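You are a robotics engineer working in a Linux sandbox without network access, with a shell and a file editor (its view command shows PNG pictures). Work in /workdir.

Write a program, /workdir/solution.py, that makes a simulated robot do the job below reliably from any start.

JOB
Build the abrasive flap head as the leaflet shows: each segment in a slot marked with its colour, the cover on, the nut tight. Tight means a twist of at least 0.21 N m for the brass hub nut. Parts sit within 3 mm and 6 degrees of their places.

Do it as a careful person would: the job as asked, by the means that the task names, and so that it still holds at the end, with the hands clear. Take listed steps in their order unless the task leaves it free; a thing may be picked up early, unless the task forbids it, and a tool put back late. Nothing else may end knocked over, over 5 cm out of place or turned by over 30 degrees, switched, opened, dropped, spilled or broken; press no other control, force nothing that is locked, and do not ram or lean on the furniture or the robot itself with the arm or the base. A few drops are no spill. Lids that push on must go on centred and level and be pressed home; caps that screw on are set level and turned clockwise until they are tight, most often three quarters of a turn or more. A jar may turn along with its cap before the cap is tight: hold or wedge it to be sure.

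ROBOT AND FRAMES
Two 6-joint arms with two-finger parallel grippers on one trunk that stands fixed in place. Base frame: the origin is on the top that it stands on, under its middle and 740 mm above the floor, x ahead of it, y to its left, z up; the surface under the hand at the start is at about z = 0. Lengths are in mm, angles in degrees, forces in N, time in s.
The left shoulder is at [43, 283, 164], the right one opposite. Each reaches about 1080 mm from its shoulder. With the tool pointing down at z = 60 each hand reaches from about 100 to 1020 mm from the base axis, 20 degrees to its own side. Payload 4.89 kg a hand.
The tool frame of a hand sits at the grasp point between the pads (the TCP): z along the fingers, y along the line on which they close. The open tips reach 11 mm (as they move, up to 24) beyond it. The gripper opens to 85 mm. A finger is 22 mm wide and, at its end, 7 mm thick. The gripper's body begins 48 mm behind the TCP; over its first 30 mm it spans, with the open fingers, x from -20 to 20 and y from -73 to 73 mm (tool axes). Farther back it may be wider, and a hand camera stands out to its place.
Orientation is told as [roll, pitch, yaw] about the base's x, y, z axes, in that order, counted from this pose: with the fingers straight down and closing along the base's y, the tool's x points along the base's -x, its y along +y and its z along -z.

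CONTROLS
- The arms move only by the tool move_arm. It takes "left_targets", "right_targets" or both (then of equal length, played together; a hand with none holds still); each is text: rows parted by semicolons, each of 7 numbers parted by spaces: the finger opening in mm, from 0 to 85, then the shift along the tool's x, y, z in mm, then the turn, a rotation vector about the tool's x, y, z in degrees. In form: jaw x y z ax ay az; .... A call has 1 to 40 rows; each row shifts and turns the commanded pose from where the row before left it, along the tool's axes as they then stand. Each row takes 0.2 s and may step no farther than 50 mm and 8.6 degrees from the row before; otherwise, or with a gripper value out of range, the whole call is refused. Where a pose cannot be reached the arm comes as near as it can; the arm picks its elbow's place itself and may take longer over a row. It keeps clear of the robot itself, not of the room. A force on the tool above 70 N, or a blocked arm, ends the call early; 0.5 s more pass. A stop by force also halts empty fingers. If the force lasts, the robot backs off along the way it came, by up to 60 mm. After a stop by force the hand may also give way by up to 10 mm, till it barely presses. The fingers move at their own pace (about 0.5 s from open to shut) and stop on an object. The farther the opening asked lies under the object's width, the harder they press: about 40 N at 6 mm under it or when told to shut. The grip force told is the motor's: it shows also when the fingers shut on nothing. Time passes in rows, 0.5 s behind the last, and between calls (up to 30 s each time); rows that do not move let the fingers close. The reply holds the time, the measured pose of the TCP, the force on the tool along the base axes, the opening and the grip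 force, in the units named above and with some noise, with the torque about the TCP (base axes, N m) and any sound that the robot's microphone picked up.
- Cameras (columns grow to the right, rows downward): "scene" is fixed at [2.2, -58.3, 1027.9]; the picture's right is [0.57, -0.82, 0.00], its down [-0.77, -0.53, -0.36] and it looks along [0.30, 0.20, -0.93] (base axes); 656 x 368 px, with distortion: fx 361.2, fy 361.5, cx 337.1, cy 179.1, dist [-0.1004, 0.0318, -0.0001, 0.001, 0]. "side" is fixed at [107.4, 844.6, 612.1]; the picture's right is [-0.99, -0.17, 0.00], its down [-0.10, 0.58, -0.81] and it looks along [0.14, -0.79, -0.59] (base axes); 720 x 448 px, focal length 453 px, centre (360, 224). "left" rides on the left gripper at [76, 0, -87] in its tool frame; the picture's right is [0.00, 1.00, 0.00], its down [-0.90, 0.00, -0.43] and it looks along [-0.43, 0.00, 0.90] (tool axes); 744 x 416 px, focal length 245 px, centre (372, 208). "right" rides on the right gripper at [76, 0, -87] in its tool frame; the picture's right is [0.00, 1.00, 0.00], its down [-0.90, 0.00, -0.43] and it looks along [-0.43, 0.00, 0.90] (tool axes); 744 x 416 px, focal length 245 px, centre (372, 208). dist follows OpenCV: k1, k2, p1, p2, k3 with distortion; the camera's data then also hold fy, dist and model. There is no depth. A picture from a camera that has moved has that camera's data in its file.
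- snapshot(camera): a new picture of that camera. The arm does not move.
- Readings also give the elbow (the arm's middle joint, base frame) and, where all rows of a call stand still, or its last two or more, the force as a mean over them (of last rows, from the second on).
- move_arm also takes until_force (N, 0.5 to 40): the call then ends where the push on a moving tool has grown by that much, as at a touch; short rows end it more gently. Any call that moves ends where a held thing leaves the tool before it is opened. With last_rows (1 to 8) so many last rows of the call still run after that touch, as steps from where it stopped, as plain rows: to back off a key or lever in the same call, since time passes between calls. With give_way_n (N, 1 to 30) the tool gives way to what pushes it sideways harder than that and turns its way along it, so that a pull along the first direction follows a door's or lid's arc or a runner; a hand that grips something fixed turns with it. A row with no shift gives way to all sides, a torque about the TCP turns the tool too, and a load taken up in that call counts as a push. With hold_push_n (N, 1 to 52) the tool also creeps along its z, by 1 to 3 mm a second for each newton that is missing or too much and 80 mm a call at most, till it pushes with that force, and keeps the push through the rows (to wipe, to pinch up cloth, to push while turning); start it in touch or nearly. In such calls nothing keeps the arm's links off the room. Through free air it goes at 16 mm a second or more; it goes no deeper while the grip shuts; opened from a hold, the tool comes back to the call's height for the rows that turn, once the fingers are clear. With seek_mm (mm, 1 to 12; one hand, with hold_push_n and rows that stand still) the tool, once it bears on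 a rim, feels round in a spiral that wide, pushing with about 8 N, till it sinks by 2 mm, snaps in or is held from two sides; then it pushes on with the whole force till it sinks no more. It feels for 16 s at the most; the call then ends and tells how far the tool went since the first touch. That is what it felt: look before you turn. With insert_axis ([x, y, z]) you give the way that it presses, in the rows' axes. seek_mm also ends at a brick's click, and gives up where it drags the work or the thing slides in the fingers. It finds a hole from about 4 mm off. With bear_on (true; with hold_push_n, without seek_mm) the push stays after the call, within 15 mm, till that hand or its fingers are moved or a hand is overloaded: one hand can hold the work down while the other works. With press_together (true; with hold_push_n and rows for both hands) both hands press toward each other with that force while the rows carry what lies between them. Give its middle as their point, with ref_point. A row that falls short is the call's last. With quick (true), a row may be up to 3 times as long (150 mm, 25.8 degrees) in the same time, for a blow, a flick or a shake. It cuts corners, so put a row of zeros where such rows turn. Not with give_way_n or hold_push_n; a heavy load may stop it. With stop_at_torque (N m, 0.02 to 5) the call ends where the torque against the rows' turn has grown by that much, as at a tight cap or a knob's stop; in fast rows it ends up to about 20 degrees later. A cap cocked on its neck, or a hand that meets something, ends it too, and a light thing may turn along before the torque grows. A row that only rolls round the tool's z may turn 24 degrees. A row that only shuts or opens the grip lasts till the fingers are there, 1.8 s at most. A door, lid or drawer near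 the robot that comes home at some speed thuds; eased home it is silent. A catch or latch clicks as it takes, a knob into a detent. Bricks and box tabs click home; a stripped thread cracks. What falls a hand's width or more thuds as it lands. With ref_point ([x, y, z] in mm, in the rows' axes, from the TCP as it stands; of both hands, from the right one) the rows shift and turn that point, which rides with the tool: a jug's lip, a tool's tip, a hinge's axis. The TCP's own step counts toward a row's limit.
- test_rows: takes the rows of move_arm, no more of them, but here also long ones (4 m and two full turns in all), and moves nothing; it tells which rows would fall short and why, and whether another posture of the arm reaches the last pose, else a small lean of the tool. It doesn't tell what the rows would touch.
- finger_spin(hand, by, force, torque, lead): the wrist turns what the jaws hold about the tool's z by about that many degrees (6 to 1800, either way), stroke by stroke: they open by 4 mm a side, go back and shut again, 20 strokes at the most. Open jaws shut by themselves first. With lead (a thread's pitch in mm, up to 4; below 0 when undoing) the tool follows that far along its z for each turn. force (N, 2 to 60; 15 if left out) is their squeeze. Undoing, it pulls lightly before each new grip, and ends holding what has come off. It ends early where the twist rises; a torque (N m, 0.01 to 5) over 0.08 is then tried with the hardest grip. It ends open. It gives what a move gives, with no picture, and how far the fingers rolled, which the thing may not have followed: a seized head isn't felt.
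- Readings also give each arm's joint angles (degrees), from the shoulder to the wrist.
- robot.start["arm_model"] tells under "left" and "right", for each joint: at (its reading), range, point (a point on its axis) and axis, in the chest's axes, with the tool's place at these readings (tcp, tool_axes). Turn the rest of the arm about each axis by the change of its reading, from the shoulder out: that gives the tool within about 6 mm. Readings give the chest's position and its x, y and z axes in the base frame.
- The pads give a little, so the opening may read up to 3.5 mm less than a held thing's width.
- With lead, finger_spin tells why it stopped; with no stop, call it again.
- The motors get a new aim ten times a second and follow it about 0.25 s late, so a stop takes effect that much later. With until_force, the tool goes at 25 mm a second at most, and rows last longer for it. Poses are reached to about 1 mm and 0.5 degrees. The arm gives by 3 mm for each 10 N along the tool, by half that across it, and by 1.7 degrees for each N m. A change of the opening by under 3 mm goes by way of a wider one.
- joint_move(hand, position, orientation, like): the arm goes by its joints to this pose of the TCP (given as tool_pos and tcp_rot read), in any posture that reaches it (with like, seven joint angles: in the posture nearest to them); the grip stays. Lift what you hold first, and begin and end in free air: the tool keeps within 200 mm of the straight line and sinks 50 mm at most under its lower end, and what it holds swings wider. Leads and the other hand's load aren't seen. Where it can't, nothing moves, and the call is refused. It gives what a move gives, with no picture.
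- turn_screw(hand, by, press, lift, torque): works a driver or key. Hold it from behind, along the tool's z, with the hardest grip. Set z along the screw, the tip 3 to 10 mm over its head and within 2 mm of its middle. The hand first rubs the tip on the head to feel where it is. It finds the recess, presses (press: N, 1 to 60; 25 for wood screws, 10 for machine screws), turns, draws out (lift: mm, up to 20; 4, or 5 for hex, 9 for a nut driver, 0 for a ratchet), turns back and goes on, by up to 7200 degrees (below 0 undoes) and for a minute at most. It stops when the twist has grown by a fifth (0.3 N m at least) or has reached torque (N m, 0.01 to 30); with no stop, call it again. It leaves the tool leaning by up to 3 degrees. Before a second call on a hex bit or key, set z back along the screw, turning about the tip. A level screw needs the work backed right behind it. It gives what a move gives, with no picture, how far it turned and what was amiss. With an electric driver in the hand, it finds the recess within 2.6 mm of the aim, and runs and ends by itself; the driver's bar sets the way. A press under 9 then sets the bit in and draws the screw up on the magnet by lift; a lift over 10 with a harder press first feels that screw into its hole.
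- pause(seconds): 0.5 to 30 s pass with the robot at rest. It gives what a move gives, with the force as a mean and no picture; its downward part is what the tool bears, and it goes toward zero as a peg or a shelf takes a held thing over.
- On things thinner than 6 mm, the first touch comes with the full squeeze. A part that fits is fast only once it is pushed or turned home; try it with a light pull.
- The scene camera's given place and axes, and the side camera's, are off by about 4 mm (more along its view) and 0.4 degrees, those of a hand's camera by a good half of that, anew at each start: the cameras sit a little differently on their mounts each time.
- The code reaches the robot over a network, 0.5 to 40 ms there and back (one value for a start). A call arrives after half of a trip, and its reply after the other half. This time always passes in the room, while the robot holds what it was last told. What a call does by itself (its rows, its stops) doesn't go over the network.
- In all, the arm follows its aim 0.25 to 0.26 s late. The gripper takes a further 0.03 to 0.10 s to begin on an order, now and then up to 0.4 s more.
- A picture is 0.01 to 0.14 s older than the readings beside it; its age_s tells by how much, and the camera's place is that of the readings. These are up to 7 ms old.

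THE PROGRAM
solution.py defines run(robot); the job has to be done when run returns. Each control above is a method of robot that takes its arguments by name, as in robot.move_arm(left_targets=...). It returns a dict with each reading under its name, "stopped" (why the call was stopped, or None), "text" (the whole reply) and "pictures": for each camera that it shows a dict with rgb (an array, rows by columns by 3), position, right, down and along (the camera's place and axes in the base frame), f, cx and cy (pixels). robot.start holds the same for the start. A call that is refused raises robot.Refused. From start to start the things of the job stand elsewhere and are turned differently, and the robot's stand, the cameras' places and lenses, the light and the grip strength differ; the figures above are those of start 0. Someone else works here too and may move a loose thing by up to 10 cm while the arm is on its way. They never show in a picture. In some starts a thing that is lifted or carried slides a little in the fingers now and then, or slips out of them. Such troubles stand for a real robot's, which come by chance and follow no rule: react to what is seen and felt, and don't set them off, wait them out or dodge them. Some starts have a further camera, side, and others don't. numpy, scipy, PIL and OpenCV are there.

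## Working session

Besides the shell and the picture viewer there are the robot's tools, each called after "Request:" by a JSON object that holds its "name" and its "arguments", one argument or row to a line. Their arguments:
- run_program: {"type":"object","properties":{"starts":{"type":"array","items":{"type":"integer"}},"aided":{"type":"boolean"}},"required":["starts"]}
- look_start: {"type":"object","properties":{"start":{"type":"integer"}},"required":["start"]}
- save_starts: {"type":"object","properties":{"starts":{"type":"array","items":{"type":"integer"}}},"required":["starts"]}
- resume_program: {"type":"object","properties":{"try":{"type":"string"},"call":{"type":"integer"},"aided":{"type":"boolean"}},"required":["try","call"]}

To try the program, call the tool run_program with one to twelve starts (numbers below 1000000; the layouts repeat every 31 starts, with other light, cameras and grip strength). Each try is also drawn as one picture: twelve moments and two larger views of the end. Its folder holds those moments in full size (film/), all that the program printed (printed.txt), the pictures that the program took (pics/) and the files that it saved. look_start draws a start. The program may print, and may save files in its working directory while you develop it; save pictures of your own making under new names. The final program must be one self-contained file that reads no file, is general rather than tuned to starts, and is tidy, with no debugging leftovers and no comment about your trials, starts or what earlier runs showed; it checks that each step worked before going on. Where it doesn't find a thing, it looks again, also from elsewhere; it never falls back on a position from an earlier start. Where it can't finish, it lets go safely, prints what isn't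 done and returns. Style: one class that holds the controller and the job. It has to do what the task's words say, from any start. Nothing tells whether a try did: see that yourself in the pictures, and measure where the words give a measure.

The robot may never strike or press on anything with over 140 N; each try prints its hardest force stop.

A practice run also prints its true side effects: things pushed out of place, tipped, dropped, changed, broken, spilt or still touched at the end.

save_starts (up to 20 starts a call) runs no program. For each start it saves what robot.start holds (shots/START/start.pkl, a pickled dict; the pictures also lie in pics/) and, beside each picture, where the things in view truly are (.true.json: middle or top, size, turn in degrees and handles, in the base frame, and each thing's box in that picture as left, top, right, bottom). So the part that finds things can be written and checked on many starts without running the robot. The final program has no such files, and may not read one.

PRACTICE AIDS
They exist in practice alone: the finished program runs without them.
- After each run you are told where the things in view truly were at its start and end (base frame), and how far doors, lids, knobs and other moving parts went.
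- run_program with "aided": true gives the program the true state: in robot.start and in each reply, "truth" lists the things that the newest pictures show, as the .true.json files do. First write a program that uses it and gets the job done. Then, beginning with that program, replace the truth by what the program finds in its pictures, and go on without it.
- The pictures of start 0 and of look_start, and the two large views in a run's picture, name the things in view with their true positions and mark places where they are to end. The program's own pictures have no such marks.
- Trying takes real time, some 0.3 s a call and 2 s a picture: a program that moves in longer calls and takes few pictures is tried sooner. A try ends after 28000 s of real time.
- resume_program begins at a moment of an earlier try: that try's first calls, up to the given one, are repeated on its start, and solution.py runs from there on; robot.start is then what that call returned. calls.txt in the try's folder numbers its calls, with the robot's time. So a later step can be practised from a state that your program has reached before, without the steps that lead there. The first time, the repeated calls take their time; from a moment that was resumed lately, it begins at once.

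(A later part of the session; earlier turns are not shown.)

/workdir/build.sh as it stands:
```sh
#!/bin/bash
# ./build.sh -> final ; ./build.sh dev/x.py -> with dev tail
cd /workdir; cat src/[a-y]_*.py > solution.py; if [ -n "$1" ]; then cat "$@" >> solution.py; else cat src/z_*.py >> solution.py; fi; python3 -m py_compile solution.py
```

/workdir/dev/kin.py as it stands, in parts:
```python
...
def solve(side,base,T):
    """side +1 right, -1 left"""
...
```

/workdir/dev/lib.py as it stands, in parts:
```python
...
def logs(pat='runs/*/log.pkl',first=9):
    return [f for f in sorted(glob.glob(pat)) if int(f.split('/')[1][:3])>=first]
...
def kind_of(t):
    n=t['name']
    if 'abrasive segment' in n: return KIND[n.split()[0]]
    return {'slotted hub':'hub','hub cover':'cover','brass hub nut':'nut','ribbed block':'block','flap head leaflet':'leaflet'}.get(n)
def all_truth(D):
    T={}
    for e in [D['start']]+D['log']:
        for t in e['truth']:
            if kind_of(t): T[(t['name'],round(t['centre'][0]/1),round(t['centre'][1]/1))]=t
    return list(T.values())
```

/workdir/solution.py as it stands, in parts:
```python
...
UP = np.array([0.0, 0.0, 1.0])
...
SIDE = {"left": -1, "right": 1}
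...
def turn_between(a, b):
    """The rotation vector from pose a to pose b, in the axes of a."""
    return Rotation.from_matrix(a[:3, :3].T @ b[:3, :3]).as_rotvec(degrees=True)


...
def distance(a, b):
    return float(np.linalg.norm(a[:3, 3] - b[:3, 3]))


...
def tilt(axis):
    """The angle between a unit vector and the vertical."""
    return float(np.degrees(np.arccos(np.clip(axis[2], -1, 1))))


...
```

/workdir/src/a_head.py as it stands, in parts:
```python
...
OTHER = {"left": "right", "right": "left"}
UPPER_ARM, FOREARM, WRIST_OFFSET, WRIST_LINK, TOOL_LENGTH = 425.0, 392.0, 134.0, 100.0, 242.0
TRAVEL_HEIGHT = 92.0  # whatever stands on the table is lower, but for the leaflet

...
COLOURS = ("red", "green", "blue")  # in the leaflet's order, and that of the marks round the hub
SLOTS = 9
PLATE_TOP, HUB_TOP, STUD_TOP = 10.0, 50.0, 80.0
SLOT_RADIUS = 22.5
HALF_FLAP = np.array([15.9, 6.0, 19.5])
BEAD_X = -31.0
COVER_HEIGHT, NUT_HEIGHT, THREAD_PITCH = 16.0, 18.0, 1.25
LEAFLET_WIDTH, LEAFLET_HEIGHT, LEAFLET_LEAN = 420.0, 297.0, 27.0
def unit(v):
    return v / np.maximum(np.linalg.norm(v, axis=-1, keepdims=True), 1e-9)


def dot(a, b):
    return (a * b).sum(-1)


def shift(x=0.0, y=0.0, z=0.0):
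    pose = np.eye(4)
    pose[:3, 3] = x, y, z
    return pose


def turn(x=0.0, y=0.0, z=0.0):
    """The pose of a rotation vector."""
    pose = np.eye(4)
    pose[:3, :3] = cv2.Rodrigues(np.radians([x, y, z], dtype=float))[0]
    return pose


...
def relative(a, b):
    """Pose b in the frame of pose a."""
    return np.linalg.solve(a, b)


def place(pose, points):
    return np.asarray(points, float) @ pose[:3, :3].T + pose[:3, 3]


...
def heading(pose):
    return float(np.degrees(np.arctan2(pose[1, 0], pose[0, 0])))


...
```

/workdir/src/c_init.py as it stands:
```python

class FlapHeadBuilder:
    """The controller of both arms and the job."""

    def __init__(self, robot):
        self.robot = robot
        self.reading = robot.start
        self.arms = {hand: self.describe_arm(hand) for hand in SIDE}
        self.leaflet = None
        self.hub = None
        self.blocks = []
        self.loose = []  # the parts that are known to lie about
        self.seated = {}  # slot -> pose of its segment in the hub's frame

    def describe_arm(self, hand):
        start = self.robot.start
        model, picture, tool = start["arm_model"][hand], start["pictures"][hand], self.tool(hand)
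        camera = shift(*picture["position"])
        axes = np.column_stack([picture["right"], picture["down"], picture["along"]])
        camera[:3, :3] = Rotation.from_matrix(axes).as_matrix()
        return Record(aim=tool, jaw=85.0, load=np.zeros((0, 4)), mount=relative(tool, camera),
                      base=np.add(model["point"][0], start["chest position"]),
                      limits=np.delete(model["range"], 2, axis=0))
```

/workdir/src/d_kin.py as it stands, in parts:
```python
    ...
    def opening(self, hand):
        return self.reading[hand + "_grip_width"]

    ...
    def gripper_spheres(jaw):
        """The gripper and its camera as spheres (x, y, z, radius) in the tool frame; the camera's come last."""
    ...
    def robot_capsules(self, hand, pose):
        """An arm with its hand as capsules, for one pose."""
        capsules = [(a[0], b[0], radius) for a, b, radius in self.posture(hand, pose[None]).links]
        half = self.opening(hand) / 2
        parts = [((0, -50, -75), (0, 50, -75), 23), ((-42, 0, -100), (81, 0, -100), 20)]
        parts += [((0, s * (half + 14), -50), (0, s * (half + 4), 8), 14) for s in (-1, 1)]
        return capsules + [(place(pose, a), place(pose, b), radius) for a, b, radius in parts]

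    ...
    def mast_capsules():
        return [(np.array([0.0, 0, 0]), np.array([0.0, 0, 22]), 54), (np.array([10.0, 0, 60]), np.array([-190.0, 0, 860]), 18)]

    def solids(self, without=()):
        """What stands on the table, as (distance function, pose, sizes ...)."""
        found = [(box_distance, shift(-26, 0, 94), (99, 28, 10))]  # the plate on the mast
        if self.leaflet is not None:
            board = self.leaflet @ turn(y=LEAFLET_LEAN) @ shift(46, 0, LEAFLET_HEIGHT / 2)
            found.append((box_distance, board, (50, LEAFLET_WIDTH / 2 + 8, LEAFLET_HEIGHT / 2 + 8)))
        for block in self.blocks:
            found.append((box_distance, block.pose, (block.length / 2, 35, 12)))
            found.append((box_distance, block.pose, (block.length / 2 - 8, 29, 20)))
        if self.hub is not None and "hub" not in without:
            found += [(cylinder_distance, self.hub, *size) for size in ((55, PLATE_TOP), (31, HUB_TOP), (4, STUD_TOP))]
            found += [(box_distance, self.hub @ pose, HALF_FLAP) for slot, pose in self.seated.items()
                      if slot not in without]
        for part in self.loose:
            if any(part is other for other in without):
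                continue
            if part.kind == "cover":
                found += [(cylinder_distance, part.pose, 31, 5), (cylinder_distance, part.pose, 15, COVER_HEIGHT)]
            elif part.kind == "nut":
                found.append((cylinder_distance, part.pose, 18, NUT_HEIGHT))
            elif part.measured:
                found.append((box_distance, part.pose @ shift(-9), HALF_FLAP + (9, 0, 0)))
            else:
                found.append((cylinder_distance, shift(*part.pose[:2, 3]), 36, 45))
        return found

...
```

View /workdir/v/a.png

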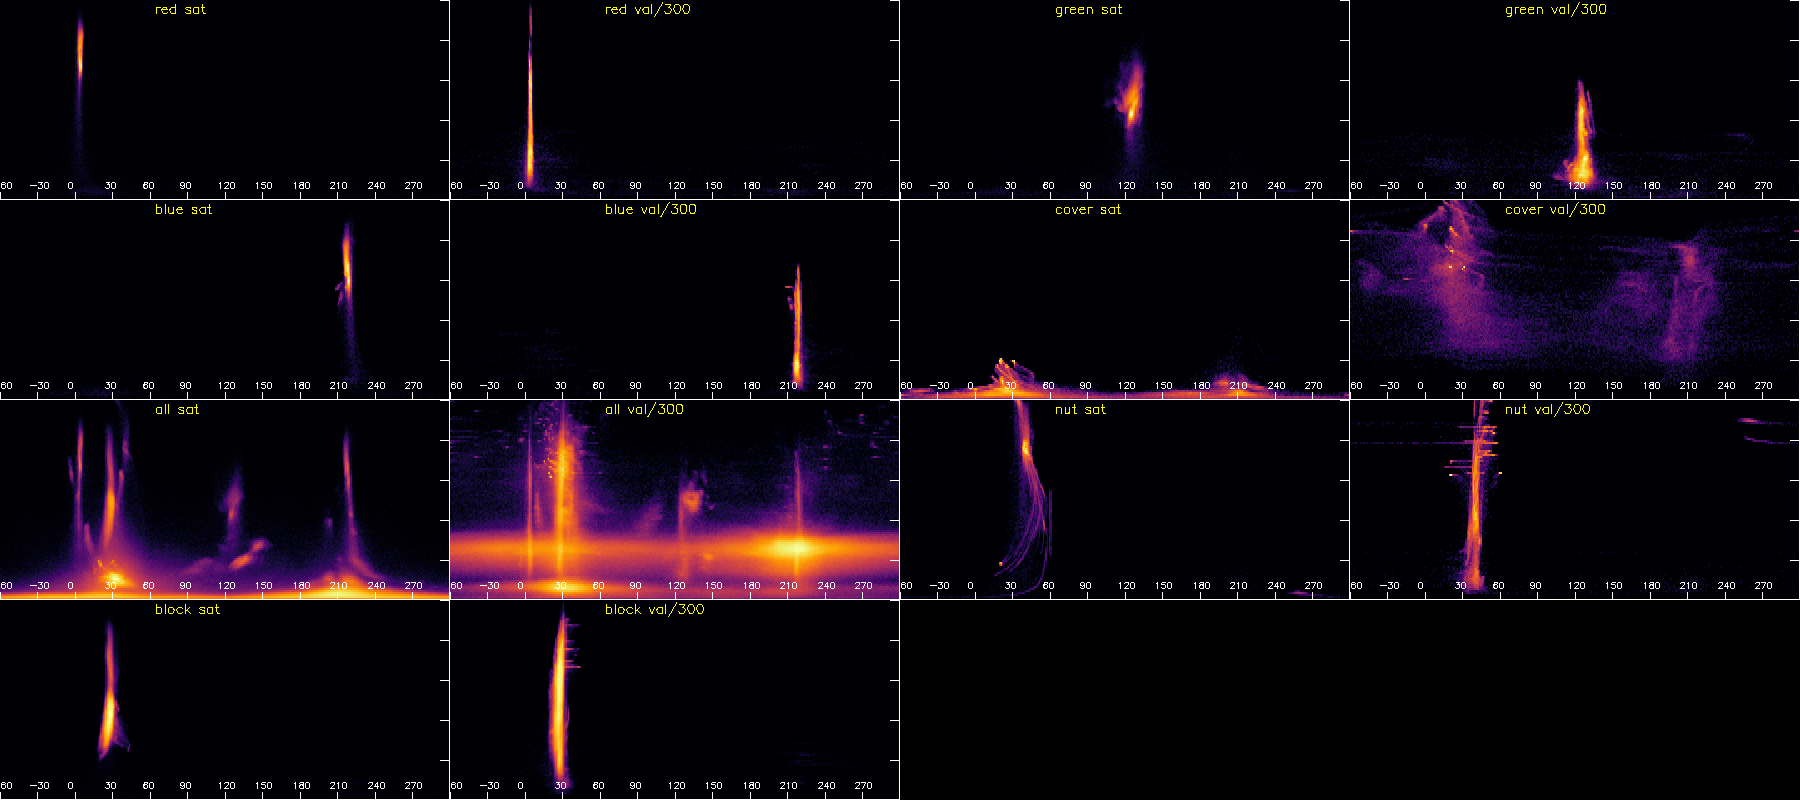

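```bash
cd /workdir && cat > src/b_vision.py <<'EOF'
def box(half, x=0.0, z=0.0):
    return np.array(list(product((-1, 1), repeat=3))) * half + (x, 0, z)


def cylinder(radius, heights, x=0.0, count=36):
    angles = np.linspace(0, 2 * np.pi, count, endpoint=False)
    radius = radius / np.cos(np.pi / count)
    return np.array([(x + radius * np.cos(a), radius * np.sin(a), z) for z in heights for a in angles])


def slot_frame(slot):
    return turn(z=360 / SLOTS * slot)


def seat(slot):
    """Where a segment belongs, in the hub's frame."""
    return slot_frame(slot) @ shift(SLOT_RADIUS - BEAD_X, 0, PLATE_TOP + HALF_FLAP[2])


def colour_of(slot):
    return COLOURS[slot % len(COLOURS)]


# The looks of the parts: convex bodies, each with the layer of a view in which it stands out.
FLAP = np.array([(x, s * y, z) for x, y in ((-15.9, 6.0), (14.9, 6.0), (15.9, 2.0)) for s in (-1, 1) for z in (-19.5, 19.5)])
HOLDER = [box((2, 5, 19.5), x=-17.9), box((4, 1.5, 19.5), x=-24), cylinder(3.2, (-19.5, 19.5), BEAD_X, 16)]
LOOKS = {colour: [(colour, FLAP)] for colour in COLOURS}
LOOKS["cover"] = [("light", cylinder(29, (0, 4)))]
LOOKS["nut"] = [("nut", cylinder(16, (0, NUT_HEIGHT)))]
HUES = {"red": (-15, 13, 0.42), "green": (100, 150, 0.27), "blue": (208, 235, 0.40),  # from, to, least saturation
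        "nut": (36, 65, 0.35), "wood": (16, 36, 0.24)}
ON_TABLE = np.array([10, 10, 0.01, 0.01, 0.01, 10])  # how far a fit may shift and turn a thing, along its own axes
FREE = np.full(6, 10.0)


def project(view, points):
    local = (np.asarray(points, float) - view.camera[:3, 3]) @ view.camera[:3, :3]
    return local[..., :2] / np.maximum(local[..., 2:], 5) * view.focal + view.centre


def back_project(view, pixels, height):
    """Where the rays through the pixels meet a level plane."""
    rays = np.insert((pixels - view.centre) / view.focal, 2, 1, axis=-1) @ view.camera[:3, :3].T
    return view.camera[:3, 3] + rays * (height - view.camera[2, 3]) / np.minimum(rays[..., 2:], -1e-3)


def sample(image, pixels, outside=0.0, method=cv2.INTER_LINEAR):
    grid = np.float32(pixels).reshape(-1, pixels.shape[-2], 2)
    return cv2.remap(image, grid, None, method, borderValue=outside).reshape(pixels.shape[:-1])


def paint(view, bodies, canvas=None, value=1):
    """Draws the silhouettes of convex bodies."""
    canvas = np.zeros(view.size, np.uint8) if canvas is None else canvas
    for body in bodies:
        if ((body - view.camera[:3, 3]) @ view.camera[:3, 2]).max() > 5:
            cv2.fillConvexPoly(canvas, cv2.convexHull(np.int32(project(view, body) * 16)), value, shift=4)
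    return canvas


def unhidden(view, pixels):
    return sample(view.hidden, pixels, 1.0, cv2.INTER_NEAREST) == 0


def develop(view, rgb):
    """Adds a white-balanced picture to a view, as layers for finding edges and as masks of the colours."""
    red, green, blue = cv2.split(rgb)
    light = (red + green + blue) / 3
    view.layers = {"red": red - light, "green": green - light, "blue": blue - light, "light": light / 3, "dark": -light / 3,
                   "wood": light - blue, "nut": light - blue + np.maximum(light - 130, 0) / 2,
                   "ratio": 40 * np.log(light + 10)}
    hue, saturation, value = cv2.split(cv2.cvtColor(cv2.GaussianBlur(rgb, (0, 0), 0.7), cv2.COLOR_RGB2HSV))
    view.masks = {kind: np.uint8(((hue - low) % 360 < high - low) & (saturation > least) & (saturation * value > 7))
                  for kind, (low, high, least) in HUES.items()}


def outline(view, bodies):
    """Points on the silhouettes of convex bodies, with their outward normals in the picture and their weights."""
    found = []
    for body in bodies:
        pixels = project(view, body)
        ring = cv2.convexHull(np.float32(pixels), returnPoints=False)[:, 0]
        after = np.roll(ring, -1)
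        edges = pixels[after] - pixels[ring]
        lengths = np.hypot(*edges.T)
        counts = np.clip(lengths // 4, 1, 24).astype(int)
        edge = np.repeat(np.arange(len(ring)), counts)
        along = ((np.arange(len(edge)) - (counts.cumsum() - counts)[edge] + 0.75) / (counts[edge] + 0.5))[:, None]
        found.append(((1 - along) * body[ring[edge]] + along * body[after[edge]],
                      unit(edges[edge, ::-1] * (1, -1)), np.minimum(lengths[edge] / 4, 1)))
    return [np.concatenate(column) for column in zip(*found)]


def find_edges(layer, pixels, normals, reach):
    """How far along each normal the layer falls most steeply, and how steeply (0 where it has no edge)."""
    steps = np.arange(-reach - 2, reach + 2.1, 0.5)
    profiles = sample(layer, pixels[:, None] + steps[:, None] * normals[:, None], method=cv2.INTER_CUBIC)
    slopes = -2 * gaussian_filter1d(profiles, 1.5, order=1, mode="nearest")
    peak = slopes[:, 4:-4].argmax(1) + 4
    before, top, after = (slopes[np.arange(len(peak)), peak + k] for k in (-1, 0, 1))
    offsets = steps[peak] + np.clip((after - before) / np.maximum(4 * (2 * top - before - after), 1e-6), -0.5, 0.5)
    return offsets, np.where((top >= before) & (top >= after), np.maximum(top, 0), 0)


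def levers(frame, points, gradients):
    """How quantities with these gradients at the points change as the points shift and turn with a frame."""
    return np.hstack([gradients @ frame[:3, :3], np.radians(np.cross(points - frame[:3, 3], gradients)) @ frame[:3, :3]])


def fit(views, pose, looks, freedom, reaches=(4, 3, 2, 1.5, 1.5), camera_freedom=(1e-3,) * 6):
    """Moves a model till its outlines lie on the edges in the views. Gives the pose and the share of outline that fits.

    With camera_freedom, the cameras of the views move too, all alike on their mount.
    """
    layers = sorted({layer for layer, _ in looks})
    groups = list(product(views, layers))  # each has an unknown of its own: how much the blur widens its shapes
    stiffness = (0.5 / np.concatenate([freedom, camera_freedom, np.full(len(groups), 0.2)])) ** 2
    moved, share = np.zeros(len(stiffness)), 0.0
    for reach in reaches:
        table = []
        for group, (view, layer) in enumerate(groups):
            points, normals, weights = outline(view, [place(pose, body) for name, body in looks if name == layer])
            pixels = project(view, points)
            offsets, slopes = find_edges(view.layers[layer], pixels, normals, reach)
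            depths = np.maximum((points - view.camera[:3, 3]) @ view.camera[:3, 2], 5)
            gradients = np.column_stack([normals * view.focal, -dot(normals, pixels - view.centre)])
            gradients = gradients @ view.camera[:3, :3].T / depths[:, None]
            rows = np.hstack([levers(pose, points, gradients), -levers(view.camera, points, gradients),
                              np.eye(len(groups))[[group] * len(points)]])
            table.append((rows, offsets, weights * unhidden(view, pixels), slopes ** 4 / (slopes ** 4 + 1.5)))
        rows, offsets, weights, trust = (np.concatenate(column) for column in zip(*table))
        step = np.zeros(len(moved))
        for scale in reach * np.array([1, 0.5, 0.3, 0.25]):
            weighted = rows.T * (weights * trust / (1 + ((offsets - rows @ step) / scale) ** 2))
            step = np.linalg.solve(weighted @ rows + np.diag(stiffness), weighted @ offsets - stiffness * moved)
        moved[:12] += step[:12]
        pose = pose @ shift(*step[:3]) @ turn(*step[3:6])
        for view in views:
            view.camera = view.camera @ shift(*step[6:9]) @ turn(*step[9:12])
        share = (weights * trust)[np.abs(offsets - rows @ step) < 0.8].sum() / (weights.sum() + 1)
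    return pose, float(share)


def overhead(view, image, corner, shape, cell, height, outside=np.nan):
    """An image of a view laid on a level grid, with rows along x and columns along y."""
    points = np.dstack([*(np.indices(shape) * cell + np.reshape(corner, (2, 1, 1))), np.full(shape, height)])
    pixels = project(view, points)
    return np.where(unhidden(view, pixels), sample(image, pixels), outside)


def search(views, pattern, headings, cell):
    """Slides a pattern over the table. Gives the pose where it matches best, and how well (1 at the most).

    The pattern lists (layer, point, other point) where the layer is to be higher at the point than at the other.
    """
    rim = int(max(np.hypot(*point[:2]) for _, *pair in pattern for point in pair) / cell) + 2
    size = np.int32((TABLE[1] - TABLE[0]) / cell)
    planes = {(layer, round(point[2])) for layer, *pair in pattern for point in pair}
    maps = {(layer, z): np.float32([overhead(view, view.layers[layer], TABLE[0] - rim * cell, size + 2 * rim, cell, z)
                                    for view in views]) for layer, z in planes}
    best = (None, -1.0)
    for angle in headings:
        rotation = turn(z=angle)

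        def window(layer, point):
            row, column = np.int32(np.round(place(rotation, point)[:2] / cell)) + rim
            return maps[layer, round(point[2])][:, row:row + size[0], column:column + size[1]]

        total, count = np.zeros(size, np.float32), np.zeros(size, np.float32)
        for layer, high, low in pattern:
            contrast = np.clip((window(layer, high) - window(layer, low)) / CONTRAST[layer], -1, 1)
            total += np.nansum(contrast, axis=0)
            count += np.isfinite(contrast).sum(0)
        scores = total / np.maximum(count, 0.8 * len(pattern))
        if scores.max() > best[1]:
            spot = TABLE[0] + cell * np.array(np.unravel_index(cv2.blur(scores, (3, 3)).argmax(), scores.shape))
            best = shift(*spot) @ rotation, float(scores.max())
    return best


EOF
python3 - <<'EOF'
s=open('/workdir/src/a_head.py').read()
s=s.replace("TRAVEL_HEIGHT = 92.0","TABLE = np.array([(-110.0, -660.0), (640.0, 660.0)])  # two corners of the area in which things are sought\nTRAVEL_HEIGHT = 92.0")
open('/workdir/src/a_head.py','w').write(s)
s=open('/workdir/src/b_vision.py').read()
s=s.replace('ON_TABLE = np','CONTRAST = {"red": 8, "green": 8, "blue": 8, "light": 20, "ratio": 10}  # what counts as a clear step in a layer\nON_TABLE = np')
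open('/workdir/src/b_vision.py','w').write(s)
s=open('/workdir/src/c_init.py').read()
s=s.replace("mount=relative(tool, camera),","mount=relative(tool, camera),\n                      gains=None, calibrated=False,")
open('/workdir/src/c_init.py','w').write(s)
EOF
cat > src/f_see.py <<'EOF'
    # ------------------------------------------------------------------ seeing

    def look(self, hand):
        """Takes a picture with a hand's camera and prepares it as a view."""
        arm, tool = self.arms[hand], self.tool(hand)
        picture = self.robot.snapshot(camera=hand)["pictures"][hand]
        rgb = np.float32(picture["rgb"])
        view = Record(tool=tool, camera=tool @ arm.mount, focal=picture["f"], size=rgb.shape[:2],
                      centre=np.array([picture["cx"], picture["cy"]]) - 0.5)
        gripper = [place(tool, box(radius + 1) + centre) for *centre, radius in self.gripper_spheres(self.opening(hand))[:-2]]
        ball = np.vstack([cylinder(1, (-0.42, 0.42), count=8), cylinder(0.42, (-1, 1), count=8)])
        links = [np.vstack([a + (radius + 6) * ball, b + (radius + 6) * ball]) for a, b, radius in self.mast_capsules()
                 + self.robot_capsules(hand, tool)[:6] + self.robot_capsules(OTHER[hand], self.tool(OTHER[hand]))]
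        view.hidden = paint(view, gripper + links + [place(*MAST_PLATE[:1], box(MAST_PLATE[1]))] + self.leaflet_bodies())
        cv2.rectangle(view.hidden, (0, 0), (view.size[1] - 1, view.size[0] - 1), 1, 7)
        if arm.gains is None:
            table = project(view, list(product(range(150, 450, 10), range(-500, 500, 10), [0])))
            columns, rows = np.int32(table[unhidden(view, table)]).T
            arm.gains = 60 / np.median(cv2.blur(rgb, (3, 3))[rows, columns], axis=0)
        develop(view, rgb * arm.gains)
        return view

    def leaflet_bodies(self):
        if self.leaflet is None:
            return []
        board = place(turn(y=LEAFLET_LEAN), box((3, LEAFLET_WIDTH / 2 + 4, LEAFLET_HEIGHT / 2), z=LEAFLET_HEIGHT / 2))
        return [place(self.leaflet, np.vstack([board, board * (1.4, 1, 0)]))]

    def find_leaflet(self, views):
        lean, half = turn(y=LEAFLET_LEAN), LEAFLET_WIDTH / 2
        pattern = [("light", place(lean, (0, y, 16)), (-7, y, 0)) for y in np.linspace(15 - half, half - 15, 12)]
        pattern += [("light", place(lean, (0, side * (half - 7), z)), place(lean, (0, side * (half + 7), z)))
                    for side in (-1, 1) for z in (16, 60, 120)]
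        pose, score = search(views, pattern, range(-42, 43, 2), 5)
        if score > 0.45:
            board = place(lean, box((0, half, LEAFLET_HEIGHT / 2), z=LEAFLET_HEIGHT / 2))
            self.leaflet = fit(views, pose, [("light", board)], ON_TABLE)[0]
            for view in views:
                paint(view, self.leaflet_bodies(), view.hidden)
        return score

    def hub_looks(self):
        """The hub with what it holds."""
        looks = [("light", cylinder(54.7, [PLATE_TOP], count=72))]
        for slot in range(SLOTS):
            if slot in self.seated:
                looks.append((colour_of(slot), place(self.seated[slot], FLAP)))
            else:
                looks.append((colour_of(slot), place(slot_frame(slot), box((10, 4, 0), 43, PLATE_TOP))))
            looks.append(("dark", place(slot_frame(slot), cylinder(3.65, [HUB_TOP], SLOT_RADIUS, 10))))
        return looks

    def spot_hub(self, view):
        """Seeks the ring of colours all over a view. Gives a rough pose of the hub and how well it matches."""
        pattern = []
        for slot in range(SLOTS):
            radii, height = ((47, 63), HUB_TOP) if slot in self.seated else ((39, 48), PLATE_TOP)
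            pattern += [(colour_of(slot), *place(slot_frame(slot), [(radius, 0, height), (radius, side * 13, height)]))
                        for radius, side in zip(radii, (-1, 1))]
        return search([view], pattern, range(0, 360 if self.seated else 120, 5), 3)

    @staticmethod
    def spot_cover(view):
        pattern = [("ratio", inner, outer) for inner, outer in zip(cylinder(24, [4], count=20), cylinder(34, [4], count=20))]
        return search([view], pattern, [0], 3)

EOF
python3 - <<'EOF'
s=open('/workdir/src/d_kin.py').read()
s=s.replace("found = [(box_distance, shift(-26, 0, 94), (99, 28, 10))]  # the plate on the mast","found = [(box_distance, *MAST_PLATE)]")
open('/workdir/src/d_kin.py','w').write(s)
s=open('/workdir/src/b_vision.py').read()
s=s.replace('# The looks of the parts','MAST_PLATE = shift(-26, 0, 94), (99, 28, 10)\n\n# The looks of the parts')
open('/workdir/src/b_vision.py','w').write(s)
s=open('/workdir/src/f_see.py').read().replace("place(*MAST_PLATE[:1], box","place(MAST_PLATE[0], box")
open('/workdir/src/f_see.py','w').write(s)
EOF
tail -c 200 src/e_move.py | cat -A | tail -3
echo "" > dev/none.py; ./build.sh dev/none.py
cat >> dev/lib.py <<'EOF'
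class Fake:
    def __init__(s,D): s.start=D['start'];s.e=None
    def snapshot(s,camera): return {'pictures':{camera:s.e['pic']}}
def getview(b,e):
    b.robot.e=e;b.reading=e['reading'];v=b.look(e['hand']);v.rgb=e['pic']['rgb'];v.e=e;return v
def wrap(a,p=360): return (a+p/2)%p-p/2
def overlay(v):
    im=v.rgb.copy();im[v.hidden>0]=im[v.hidden>0]*.6+np.array([70,0,70]);return im
EOF
cat > /tmp/a.py <<'EOF'
exec(open('dev/lib.py').read())
from solution import *
ims=[];lb=[]
for k,f in enumerate(logs()):
    D=pickle.load(open(f,'rb'));TT={kind_of(t):t for t in all_truth(D)};b=FlapHeadBuilder(Fake(D))
    V=[getview(b,e) for e in D['log'] if e['tag']=='park'];t0=time.time()
    s=b.find_leaflet(V);t=TT['leaflet'];T=shift(*t['centre'][:2])@turn(z=t['yaw']+90)@shift(-96);R=relative(T,b.leaflet)
    print(f[5:16],'leaflet %.2f'%s,R[:2,3],'%.1f'%heading(R),'t %.1f'%(time.time()-t0))
    V+=[getview(b,e) for e in D['log'] if e['tag']=='survey']
    t0=time.time();print('  hub',[(round(s,2),round(np.linalg.norm(p[:2,3]-TT['hub']['centre'][:2])),round(wrap(heading(p)-TT['hub']['yaw']-30,120))) for p,s in map(b.spot_hub,V)],'t %.1f'%(time.time()-t0))
    print('  cover',[(round(s,2),round(np.linalg.norm(p[:2,3]-TT['cover']['centre'][:2]))) for p,s in map(b.spot_cover,V)])
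    if k in(2,3,4): ims+=[overlay(v) for v in V[k%2::2]]
grid([cv2.resize(i,None,fx=.8,fy=.8) for i in ims],3,'v/a.png')
EOF
python3 /tmp/a.py
```

```text
            return False$
        return distance(above, goal) < 0.1 or self.follow(hand, straight(above, goal, 20) + [goal])$
$
009_start28 leaflet 0.95 [ 2.71 -2.37] 0.6 t 0.2
  hub [(0.72, 3, 0), (0.95, 3, 0), (0.42, 248, -60), (0.87, 7, 0)] t 0.7
  cover [(1.0, 6), (1.0, 4), (1.0, 6), (1.0, 6)]
009_start6/ leaflet 0.93 [ 2.35 -1.22] 0.2 t 0.2
  hub [(0.8, 1, -2), (0.99, 5, -2), (0.47, 3, -2), (0.92, 4, 3)] t 0.6
  cover [(1.0, 2), (1.0, 3), (1.0, 2), (1.0, 4)]
013_start0/ leaflet 0.91 [4.02 0.73] -0.1 t 0.2
  hub [(0.74, 4, 0), (0.61, 1, 0), (0.5, 186, -40), (1.0, 4, 0), (0.79, 4, 0), (0.91, 1, 0)] t 1.0
  cover [(0.66, 444), (0.6, 0), (1.0, 6), (1.0, 3), (0.75, 123), (1.0, 3)]
013_start1/ leaflet 0.86 [ 1.42 -5.96] 0.1 t 0.2
  hub [(0.77, 4, 1), (0.91, 4, 1), (0.8, 4, 1), (0.8, 4, -4), (0.78, 5, 1), (0.93, 1, 1)] t 1.0
  cover [(1.0, 4), (1.0, 3), (1.0, 7), (0.64, 195), (0.81, 5), (1.0, 1)]
013_start12 leaflet 0.94 [2.67 5.18] 0.0 t 0.2
  hub [(0.75, 6, -1), (0.91, 6, -1), (0.78, 4, -1), (0.64, 4, -1), (0.79, 7, -1), (0.9, 3, -1)] t 0.9
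  cover [(1.0, 5), (1.0, 4), (0.65, 811), (0.65, 400), (0.81, 4), (0.88, 4)]
013_start13 leaflet 0.93 [ 0.43 -0.48] 0.3 t 0.2
  hub [(0.79, 8, -2), (0.95, 3, -2), (0.92, 10, -2), (0.53, 299, 38), (0.8, 1, -2), (0.88, 1, 3)] t 1.0
  cover [(1.0, 8), (1.0, 2), (0.8, 474), (0.74, 224), (1.0, 2), (0.85, 216)]
013_start17 leaflet 0.93 [4.35 1.06] 0.1 t 0.2
  hub [(0.76, 4, 0), (0.89, 4, 0), (0.74, 6, 0), (0.81, 3, 0), (0.78, 4, 0), (0.94, 4, 0)] t 1.0
  cover [(1.0, 4), (1.0, 5), (0.68, 240), (1.0, 4), (1.0, 5), (0.66, 605)]
013_start18 leaflet 0.92 [2.5  2.74] -0.4 t 0.2
  hub [(0.43, 186, 4), (0.55, 326, 49), (0.48, 331, 19), (1.0, 2, -1), (0.69, 3, -1), (0.84, 2, -1)] t 1.0
  cover [(1.0, 1), (1.0, 4), (0.75, 501), (1.0, 3), (1.0, 1), (1.0, 2)]
013_start2/ leaflet 0.98 [ 3.17 -1.14] 0.3 t 0.2
  hub [(0.82, 3, 2), (0.95, 1, 2), (0.37, 464, 22), (0.61, 7, -3), (0.57, 495, -8), (0.44, 471, 47)] t 1.0
  cover [(1.0, 3), (1.0, 2), (1.0, 5), (0.65, 343), (1.0, 4), (1.0, 5)]
013_start21 leaflet 0.95 [ 4.03 -0.55] 0.5 t 0.2
  hub [(0.67, 2, 2), (0.62, 2, 2), (0.44, 198, 37), (0.94, 3, 2), (0.76, 3, 2), (0.87, 5, -3)] t 0.9
  cover [(1.0, 1), (1.0, 4), (0.99, 5), (0.64, 605), (1.0, 4), (1.0, 4)]
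013_start22 leaflet 0.89 [2.91 0.79] -0.5 t 0.2
  hub [(0.84, 3, 1), (0.93, 4, 1), (0.75, 4, 1), (0.92, 6, 1), (0.8, 6, -4), (0.89, 2, 1)] t 1.0
  cover [(0.7, 558), (0.71, 367), (0.67, 558), (1.0, 2), (0.6, 419), (1.0, 1)]
013_start26 leaflet 0.98 [3.91 1.4 ] -0.5 t 0.2
  hub [(0.6, 7, 4), (0.64, 6, -1), (0.81, 4, -1), (0.81, 3, -1), (0.44, 231, -46), (0.76, 4, -1)] t 0.9
  cover [(1.0, 4), (1.0, 4), (1.0, 3), (1.0, 0), (1.0, 4), (1.0, 4)]
013_start3/ leaflet 0.91 [-1.87  3.11] 0.5 t 0.2
  hub [(0.83, 5, 3), (0.87, 5, -2), (0.76, 8, 3), (0.83, 6, 3), (0.78, 9, 3), (0.79, 6, 3)] t 1.0
  cover [(0.67, 332), (0.68, 369), (0.68, 339), (1.0, 2), (0.8, 261), (1.0, 4)]
013_start7/ leaflet 0.89 [-2.25  0.88] -0.3 t 0.2
  hub [(0.83, 1, -1), (0.82, 5, -1), (0.77, 3, -1), (0.89, 1, -1), (0.8, 4, -1), (0.9, 5, -1)] t 1.0
  cover [(0.71, 284), (0.8, 452), (0.64, 939), (1.0, 1), (0.73, 258), (1.0, 4)]
```

View /workdir/v/a.png

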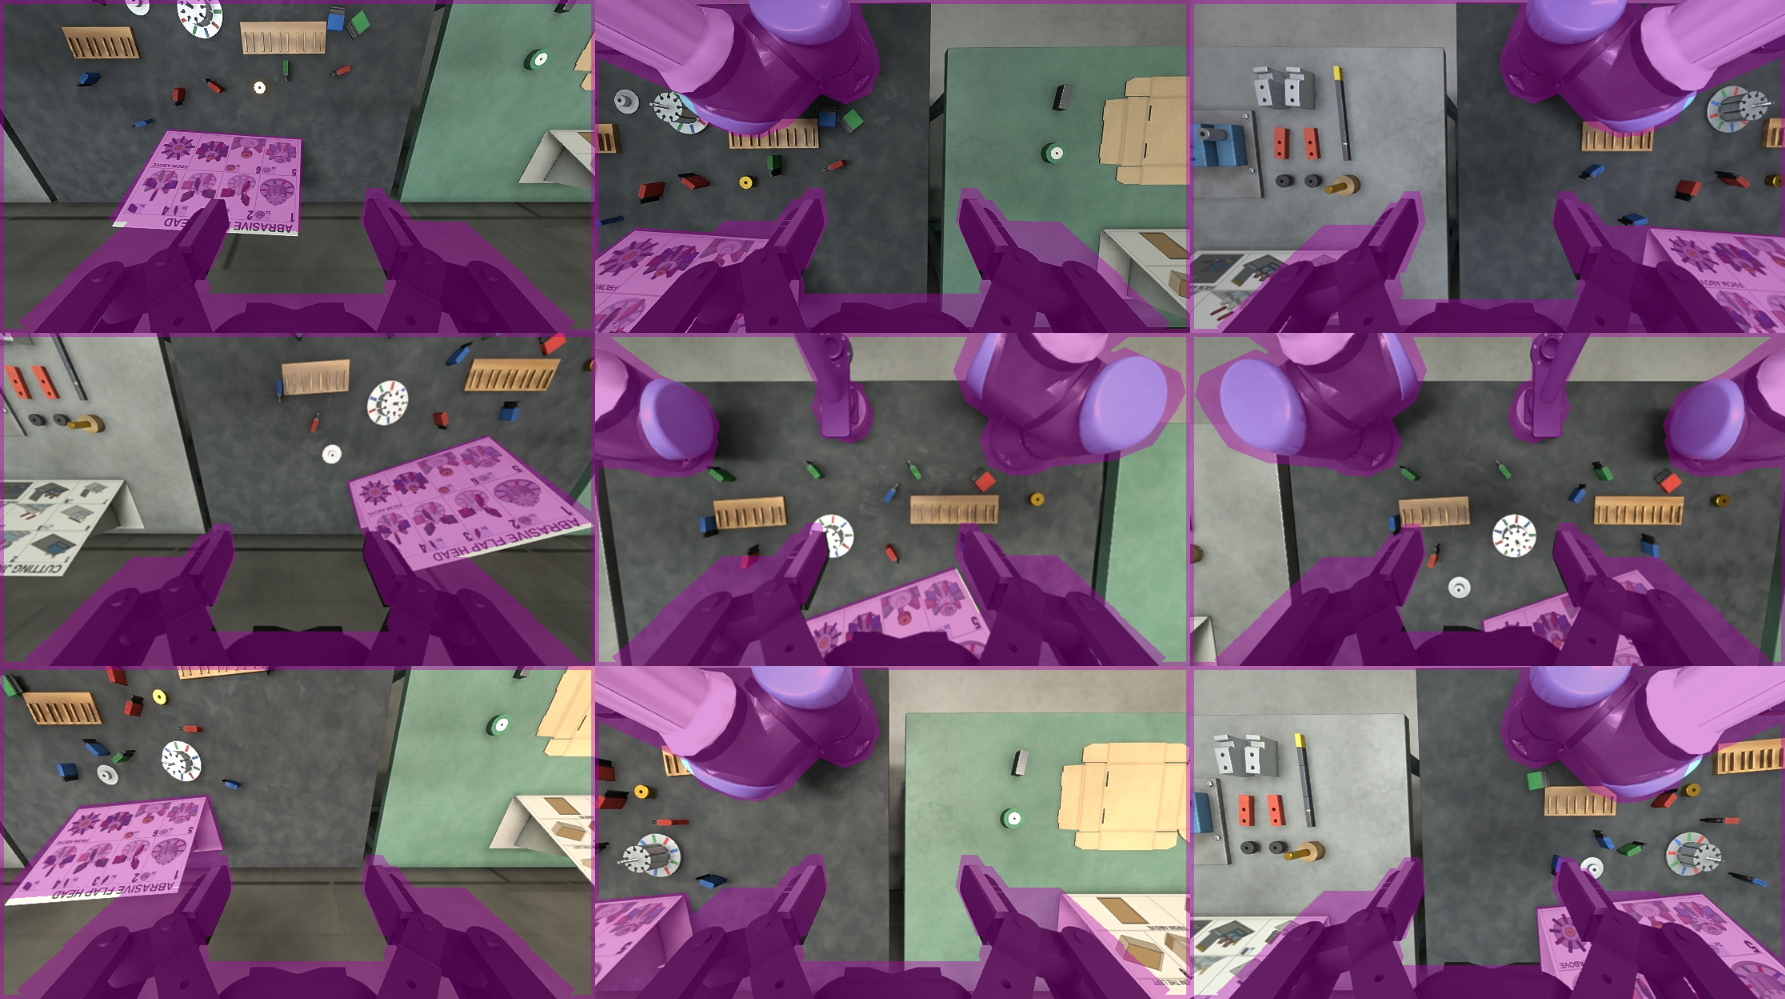

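```bash
cd /workdir && cat >> src/b_vision.py <<'EOF'
def blobs(view, kind, clutter):
    """The patches of a kind's colour that are big enough for a part, each with its middle in the picture."""
    mask = cv2.morphologyEx(view.masks[kind] & ~view.hidden & ~clutter, cv2.MORPH_CLOSE, np.ones((3, 3), np.uint8))
    _, labels, stats, middles = cv2.connectedComponentsWithStats(mask)
    found = []
    for label in np.flatnonzero(stats[1:, cv2.CC_STAT_AREA] > 12) + 1:
        spot = back_project(view, middles[label], 18)
        scale = view.focal / ((spot - view.camera[:3, 3]) @ view.camera[:3, 2])
        if 130 < stats[label, cv2.CC_STAT_AREA] / scale ** 2 < 6000 and (spot[:2] == np.clip(spot[:2], *TABLE)).all():
            found.append(Record(mask=np.uint8(labels == label), middle=middles[label], spot=spot))
    return found


def overlap(view, pose, mask):
    """How well the coloured silhouette of a segment agrees with a mask, from 0 to 1."""
    model = paint(view, [place(pose, FLAP)])
    if relative(pose, view.camera)[0, 3] < -HALF_FLAP[0]:
        paint(view, [place(pose, body) for body in HOLDER], model, 0)
    model &= ~view.hidden
    return cv2.countNonZero(model & mask) / max(cv2.countNonZero(model | mask), 1)


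def edge_strength(view, points, normals, reach=1.0):
    """How clear an edge in brightness lies at each point, from 0 to 1."""
    pixels = project(view, points)
    slopes = np.maximum(*(find_edges(view.layers["ratio"], pixels, side * normals, reach)[1] for side in (-1, 1)))
    return slopes / (slopes + 2) * unhidden(view, pixels)


def holder_evidence(views, pose):
    """How clearly the views show the black holder of a segment in this pose."""
    total = 0.0
    for view in views:
        points, normals, weights = outline(view, [place(pose, body) for body in HOLDER])
        coloured = paint(view, [place(pose, FLAP)], np.maximum.reduce(list(view.masks.values())))
        weights = weights * (sample(cv2.dilate(coloured, np.ones((7, 7), np.uint8)), project(view, points)) == 0)
        total += weights @ (edge_strength(view, points, normals) - 0.25)
    return total


def settled(pose):
    """The pose of a segment, set exactly on the table where it nearly stands or lies flat on it; else None."""
    axis = np.abs(pose[2, :3]).argmax()
    up = pose[:3, axis] * np.sign(pose[2, axis])
    if tilt(up) > 4 or abs(pose[2, 3] - HALF_FLAP[axis]) > 2:
        return None
    return shift(*pose[:2, 3], HALF_FLAP[axis]) @ turn(*unit(np.cross(up, UP)) * tilt(up)) @ shift(*-pose[:3, 3]) @ pose


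def refit_segment(views, colour, pose):
    pose = fit(views, pose, LOOKS[colour], FREE, (3, 2, 1.5))[0]
    flat = settled(pose)
    if flat is None:
        return fit(views, pose, LOOKS[colour], FREE, (1.5, 1.5))
    upright = np.abs(flat[2, :3]) > 0.5
    return fit(views, flat, LOOKS[colour], np.where([*~upright, *upright], 10, 0.001), (2, 1.5, 1.5))


def find_segment(views, colour, patches):
    """The pose of the segment that makes these patches, one in each view, and how well it explains them."""
    across = [np.eye(3) - np.outer(*[unit(patch.spot - view.camera[:3, 3])] * 2) for view, patch in zip(views, patches)]
    trials = []
    for attitude, height in ((np.eye(4), 19.5), (np.eye(4), 30), (turn(x=90), 8), (turn(x=45), 18), (turn(x=-45), 18), (turn(y=90), 16)):
        weight = np.diag([0, 0, 1.0])
        middle = np.linalg.solve(sum(across) + weight, sum(a @ p.spot for a, p in zip(across, patches)) + weight @ UP * height)

        def agreement(pose):
            return np.mean([overlap(view, pose, patch.mask) for view, patch in zip(views, patches)])

        pose = max((shift(*middle) @ turn(z=angle) @ attitude for angle in range(0, 360, 12)), key=agreement)
        pose, share = fit(views, pose, LOOKS[colour], 2 * FREE, (6, 6, 4, 4, 3, 2, 1.5))
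        pose = max((pose, pose @ turn(z=180)), key=lambda option: holder_evidence(views, option))
        trials.append((share + agreement(pose), pose))
    quality, pose = max(trials, key=lambda trial: trial[0])
    return refit_segment(views, colour, pose if pose[2, 2] > 0 else pose @ turn(x=180))[0], quality / 2


EOF
sed -i 's/(radius + 6) \* ball/(radius + 10) * ball/g' src/f_see.py
./build.sh dev/none.py
cat > dev/prep.py <<'EOF'
def prep(f,verbose=False):
    D=pickle.load(open(f,'rb'));A=all_truth(D);TT={kind_of(t):t for t in A};b=FlapHeadBuilder(Fake(D))
    V=[getview(b,e) for e in D['log'] if e['tag']=='park'];b.find_leaflet(V);b.V=V
    b.hub=shift(*TT['hub']['centre'][:2])@turn(z=TT['hub']['yaw']+30)
    for h in SIDE:
        C=[getview(b,e) for e in D['log'] if e['tag']=='cal' and e['hand']==h]
        if not C: continue
        rough=[b.spot_hub(v) for v in C] if verbose else []
        p,s=fit(C,b.hub@shift(2,-2)@turn(z=2),b.hub_looks(),ON_TABLE,(6,6,4,4,3,2,1.5,1.5),(3,3,3,.4,.4,.4))
        m=relative(C[0].tool,C[0].camera);d=relative(b.arms[h].mount,m);b.arms[h].mount=m
        if verbose:
            one=[fit([v],p,b.hub_looks(),ON_TABLE) for v in C]
            print(f[5:16],h,len(C),'share %.2f'%s,'mount',d[:3,3],turn_between(np.eye(4),d),'hub',p[:2,3]-b.hub[:2,3],'%.1f'%heading(relative(b.hub,p)),'single',np.array([distance(p,q) for q,_ in one]),np.array([s for _,s in one]),'rough',[round(distance(q,p)) for q,s in rough],'%.2f'%min(s for q,s in rough))
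    return D,A,b
EOF
cat > /tmp/a.py <<'EOF'
exec(open('dev/lib.py').read())
from solution import *
exec(open('dev/prep.py').read())
for k,f in enumerate(logs()):
    D,A,b=prep(f,True)
    if k<4:
        board = place(turn(y=27), box((0, 210, 148.5), z=148.5))
        p,s=fit(b.V,b.leaflet,[('light',board)],np.array([10,10,10,.01,10,10]),(6,6,4,3,2,2));d=relative(b.leaflet,p);print('leaflet',d[:3,3],turn_between(np.eye(4),d),s)
EOF
python3 /tmp/a.py
```

```text
009_start28 left 4 share 0.78 mount [1.65 1.72 2.53] [0.28 0.06 0.35] hub [-0.06  0.01] -0.1 single [0.07 0.14 0.11 0.14] [0.83 0.78 0.74 0.78] rough [3, 4, 2, 3] 0.78
009_start28 right 4 share 0.77 mount [-1.18 -0.95  5.18] [ 0.24  0.06 -0.11] hub [-0.11  0.11] -0.1 single [0.07 0.11 0.06 0.1 ] [0.76 0.78 0.78 0.78] rough [1, 1, 3, 4] 0.70
leaflet [ 0. -0. -0.] [0. 0. 0.] 0.0
009_start6/ left 4 share 0.81 mount [ 2.9   1.01 -1.97] [ 0.17 -0.12  0.07] hub [-0.1 -0. ] -0.4 single [0.06 0.12 0.12 0.1 ] [0.81 0.83 0.76 0.82] rough [2, 3, 4, 3] 0.80
009_start6/ right 4 share 0.82 mount [3.02 0.36 5.95] [ 0.12 -0.16  0.34] hub [-0.14 -0.19] -0.5 single [0.06 0.06 0.06 0.09] [0.79 0.85 0.81 0.84] rough [4, 3, 6, 2] 0.71
leaflet [0. 0. 0.] [ 0. -0. -0.] 0.0
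013_start0/ left 4 share 0.82 mount [ 1.54 -2.44  0.49] [ 0.1  -0.25  0.34] hub [0.05 0.24] 0.3 single [0.02 0.07 0.05 0.03] [0.83 0.81 0.78 0.86] rough [4, 4, 5, 2] 0.78
013_start0/ right 4 share 0.82 mount [ 1.42 -0.7   0.31] [ 0.05  0.17 -0.18] hub [-0.08  0.18] 0.6 single [0.06 0.   0.09 0.14] [0.8  0.   0.79 0.85] rough [2, 761, 2, 2] 0.00
leaflet [0. 0. 0.] [ 0. -0.  0.] 0.0
013_start1/ left 4 share 0.81 mount [-3.22 -1.9  -1.26] [-0.05 -0.13  0.21] hub [-0.05  0.4 ] -0.5 single [0.02 0.04 0.02 0.03] [0.83 0.81 0.73 0.86] rough [4, 4, 5, 5] 0.83
013_start1/ right 4 share 0.84 mount [ 1.19 -2.16 -5.37] [-0.15 -0.15  0.03] hub [-0.12  0.51] -0.5 single [0.08 0.1  0.07 0.09] [0.83 0.85 0.81 0.85] rough [3, 4, 4, 4] 0.86
leaflet [0. 0. 0.] [ 0.  0. -0.] 0.0
013_start12 left 4 share 0.84 mount [ 0.13 -2.48 -0.99] [ 0.21 -0.25  0.22] hub [0.47 0.15] -0.3 single [0.02 0.05 0.04 0.01] [0.83 0.81 0.84 0.87] rough [4, 3, 3, 5] 0.77
013_start12 right 4 share 0.84 mount [-0.61  1.01 -0.46] [ 0.1 -0.3  0. ] hub [0.4  0.18] -0.2 single [0.11 0.07 0.1  0.19] [0.81 0.86 0.83 0.84] rough [3, 3, 0, 0] 0.85
013_start13 left 4 share 0.82 mount [ 1.33 -1.82  0.69] [0.23 0.18 0.09] hub [0.27 0.04] 0.4 single [0.1  0.15 0.07 0.12] [0.81 0.81 0.82 0.83] rough [4, 4, 5, 3] 0.76
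013_start13 right 4 share 0.82 mount [ 1.04  0.09 -0.27] [-0.12 -0.17 -0.05] hub [0.19 0.17] 0.2 single [0.11 0.08 0.09 0.17] [0.8  0.84 0.82 0.84] rough [2, 1, 1, 2] 0.81
013_start17 left 4 share 0.80 mount [-0.87 -1.15 -2.05] [ 0.02 -0.12 -0.1 ] hub [-0.15 -0.03] 0.0 single [0.01 0.01 0.02 0.02] [0.8  0.8  0.73 0.85] rough [3, 2, 2, 3] 0.82
013_start17 right 4 share 0.82 mount [-1.02 -0.84  0.62] [ 0.29 -0.27  0.21] hub [ 0.01 -0.08] -0.2 single [0.07 0.08 0.09 0.14] [0.77 0.84 0.81 0.84] rough [2, 4, 3, 4] 0.77
013_start18 left 4 share 0.83 mount [-2.37 -1.18  3.5 ] [ 0.2   0.06 -0.28] hub [0.08 0.29] -0.1 single [0.12 0.23 0.16 0.17] [0.83 0.83 0.78 0.86] rough [2, 5, 1, 4] 0.76
013_start18 right 4 share 0.81 mount [-0.25 -0.79 -3.93] [-0.05 -0.15  0.04] hub [0.02 0.16] -0.3 single [0.07 0.13 0.08 0.1 ] [0.82 0.85 0.76 0.79] rough [1, 4, 2, 3] 0.73
013_start2/ left 4 share 0.82 mount [ 0.64 -0.59  3.5 ] [ 0.11 -0.06  0.04] hub [ 0.01 -0.02] -0.3 single [0.02 0.04 0.05 0.06] [0.8  0.85 0.79 0.84] rough [1, 1, 1, 1] 0.74
013_start2/ right 4 share 0.82 mount [1.19 0.33 5.35] [ 0.23 -0.01 -0.01] hub [-0.09  0.1 ] -0.2 single [0.05 0.08 0.06 0.1 ] [0.78 0.84 0.81 0.84] rough [2, 2, 1, 1] 0.73
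013_start21 left 4 share 0.79 mount [-1.03 -2.01  1.14] [0.06 0.1  0.05] hub [0.16 0.33] -0.0 single [0.14 0.18 0.16 0.19] [0.83 0.81 0.71 0.85] rough [2, 2, 2, 4] 0.81
013_start21 right 4 share 0.75 mount [ 2.59 -1.33  0.3 ] [ 0.26 -0.2   0.1 ] hub [0.24 0.36] 0.1 single [0.01 0.   0.02 0.03] [0.69 0.   0.8  0.76] rough [5, 255, 5, 2] 0.49
013_start22 left 4 share 0.82 mount [-2.24  0.92  1.13] [ 0.32 -0.    0.17] hub [ 0.54 -0.04] -0.7 single [0.03 0.04 0.04 0.05] [0.81 0.82 0.81 0.83] rough [1, 4, 3, 2] 0.80
013_start22 right 4 share 0.79 mount [ 2.15 -1.24 -2.17] [ 0.02 -0.1   0.09] hub [0.53 0.1 ] -0.6 single [0.06 0.12 0.07 0.07] [0.77 0.79 0.79 0.82] rough [2, 3, 3, 1] 0.75
013_start26 left 4 share 0.78 mount [ 1.9  -0.89  0.18] [ 0.05 -0.17  0.26] hub [0.19 0.35] 0.4 single [0.06 0.12 0.05 0.05] [0.76 0.77 0.8  0.78] rough [3, 3, 3, 2] 0.82
013_start26 right 4 share 0.76 mount [-1.14 -0.61  2.33] [ 0.15 -0.25  0.07] hub [0.27 0.33] 0.0 single [0.03 0.06 0.09 0.08] [0.73 0.77 0.73 0.81] rough [3, 3, 2, 1] 0.83
013_start3/ left 4 share 0.77 mount [-0.21  2.54 -4.46] [-0.25 -0.29  0.66] hub [-0.42 -0.62] -0.3 single [0.04 0.14 0.23 0.15] [0.77 0.81 0.72 0.8 ] rough [1, 4, 3, 2] 0.82
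013_start3/ right 4 share 0.81 mount [-3.45  1.7  -1.06] [ 0.04 -0.17 -0.12] hub [-0.6  -0.54] 0.2 single [0.08 0.13 0.11 0.13] [0.76 0.85 0.83 0.79] rough [4, 3, 3, 3] 0.78
013_start7/ left 4 share 0.81 mount [ 0.66  0.08 -5.1 ] [-0.2   0.17 -0.11] hub [0.05 0.22] -0.1 single [0.05 0.08 0.07 0.09] [0.81 0.8  0.76 0.85] rough [2, 4, 1, 3] 0.86
013_start7/ right 4 share 0.83 mount [-0.09  2.88 -1.78] [-0.14 -0.29  0.02] hub [0.18 0.2 ] -0.2 single [0.04 0.07 0.05 0.07] [0.79 0.83 0.83 0.84] rough [3, 5, 3, 4] 0.82
```

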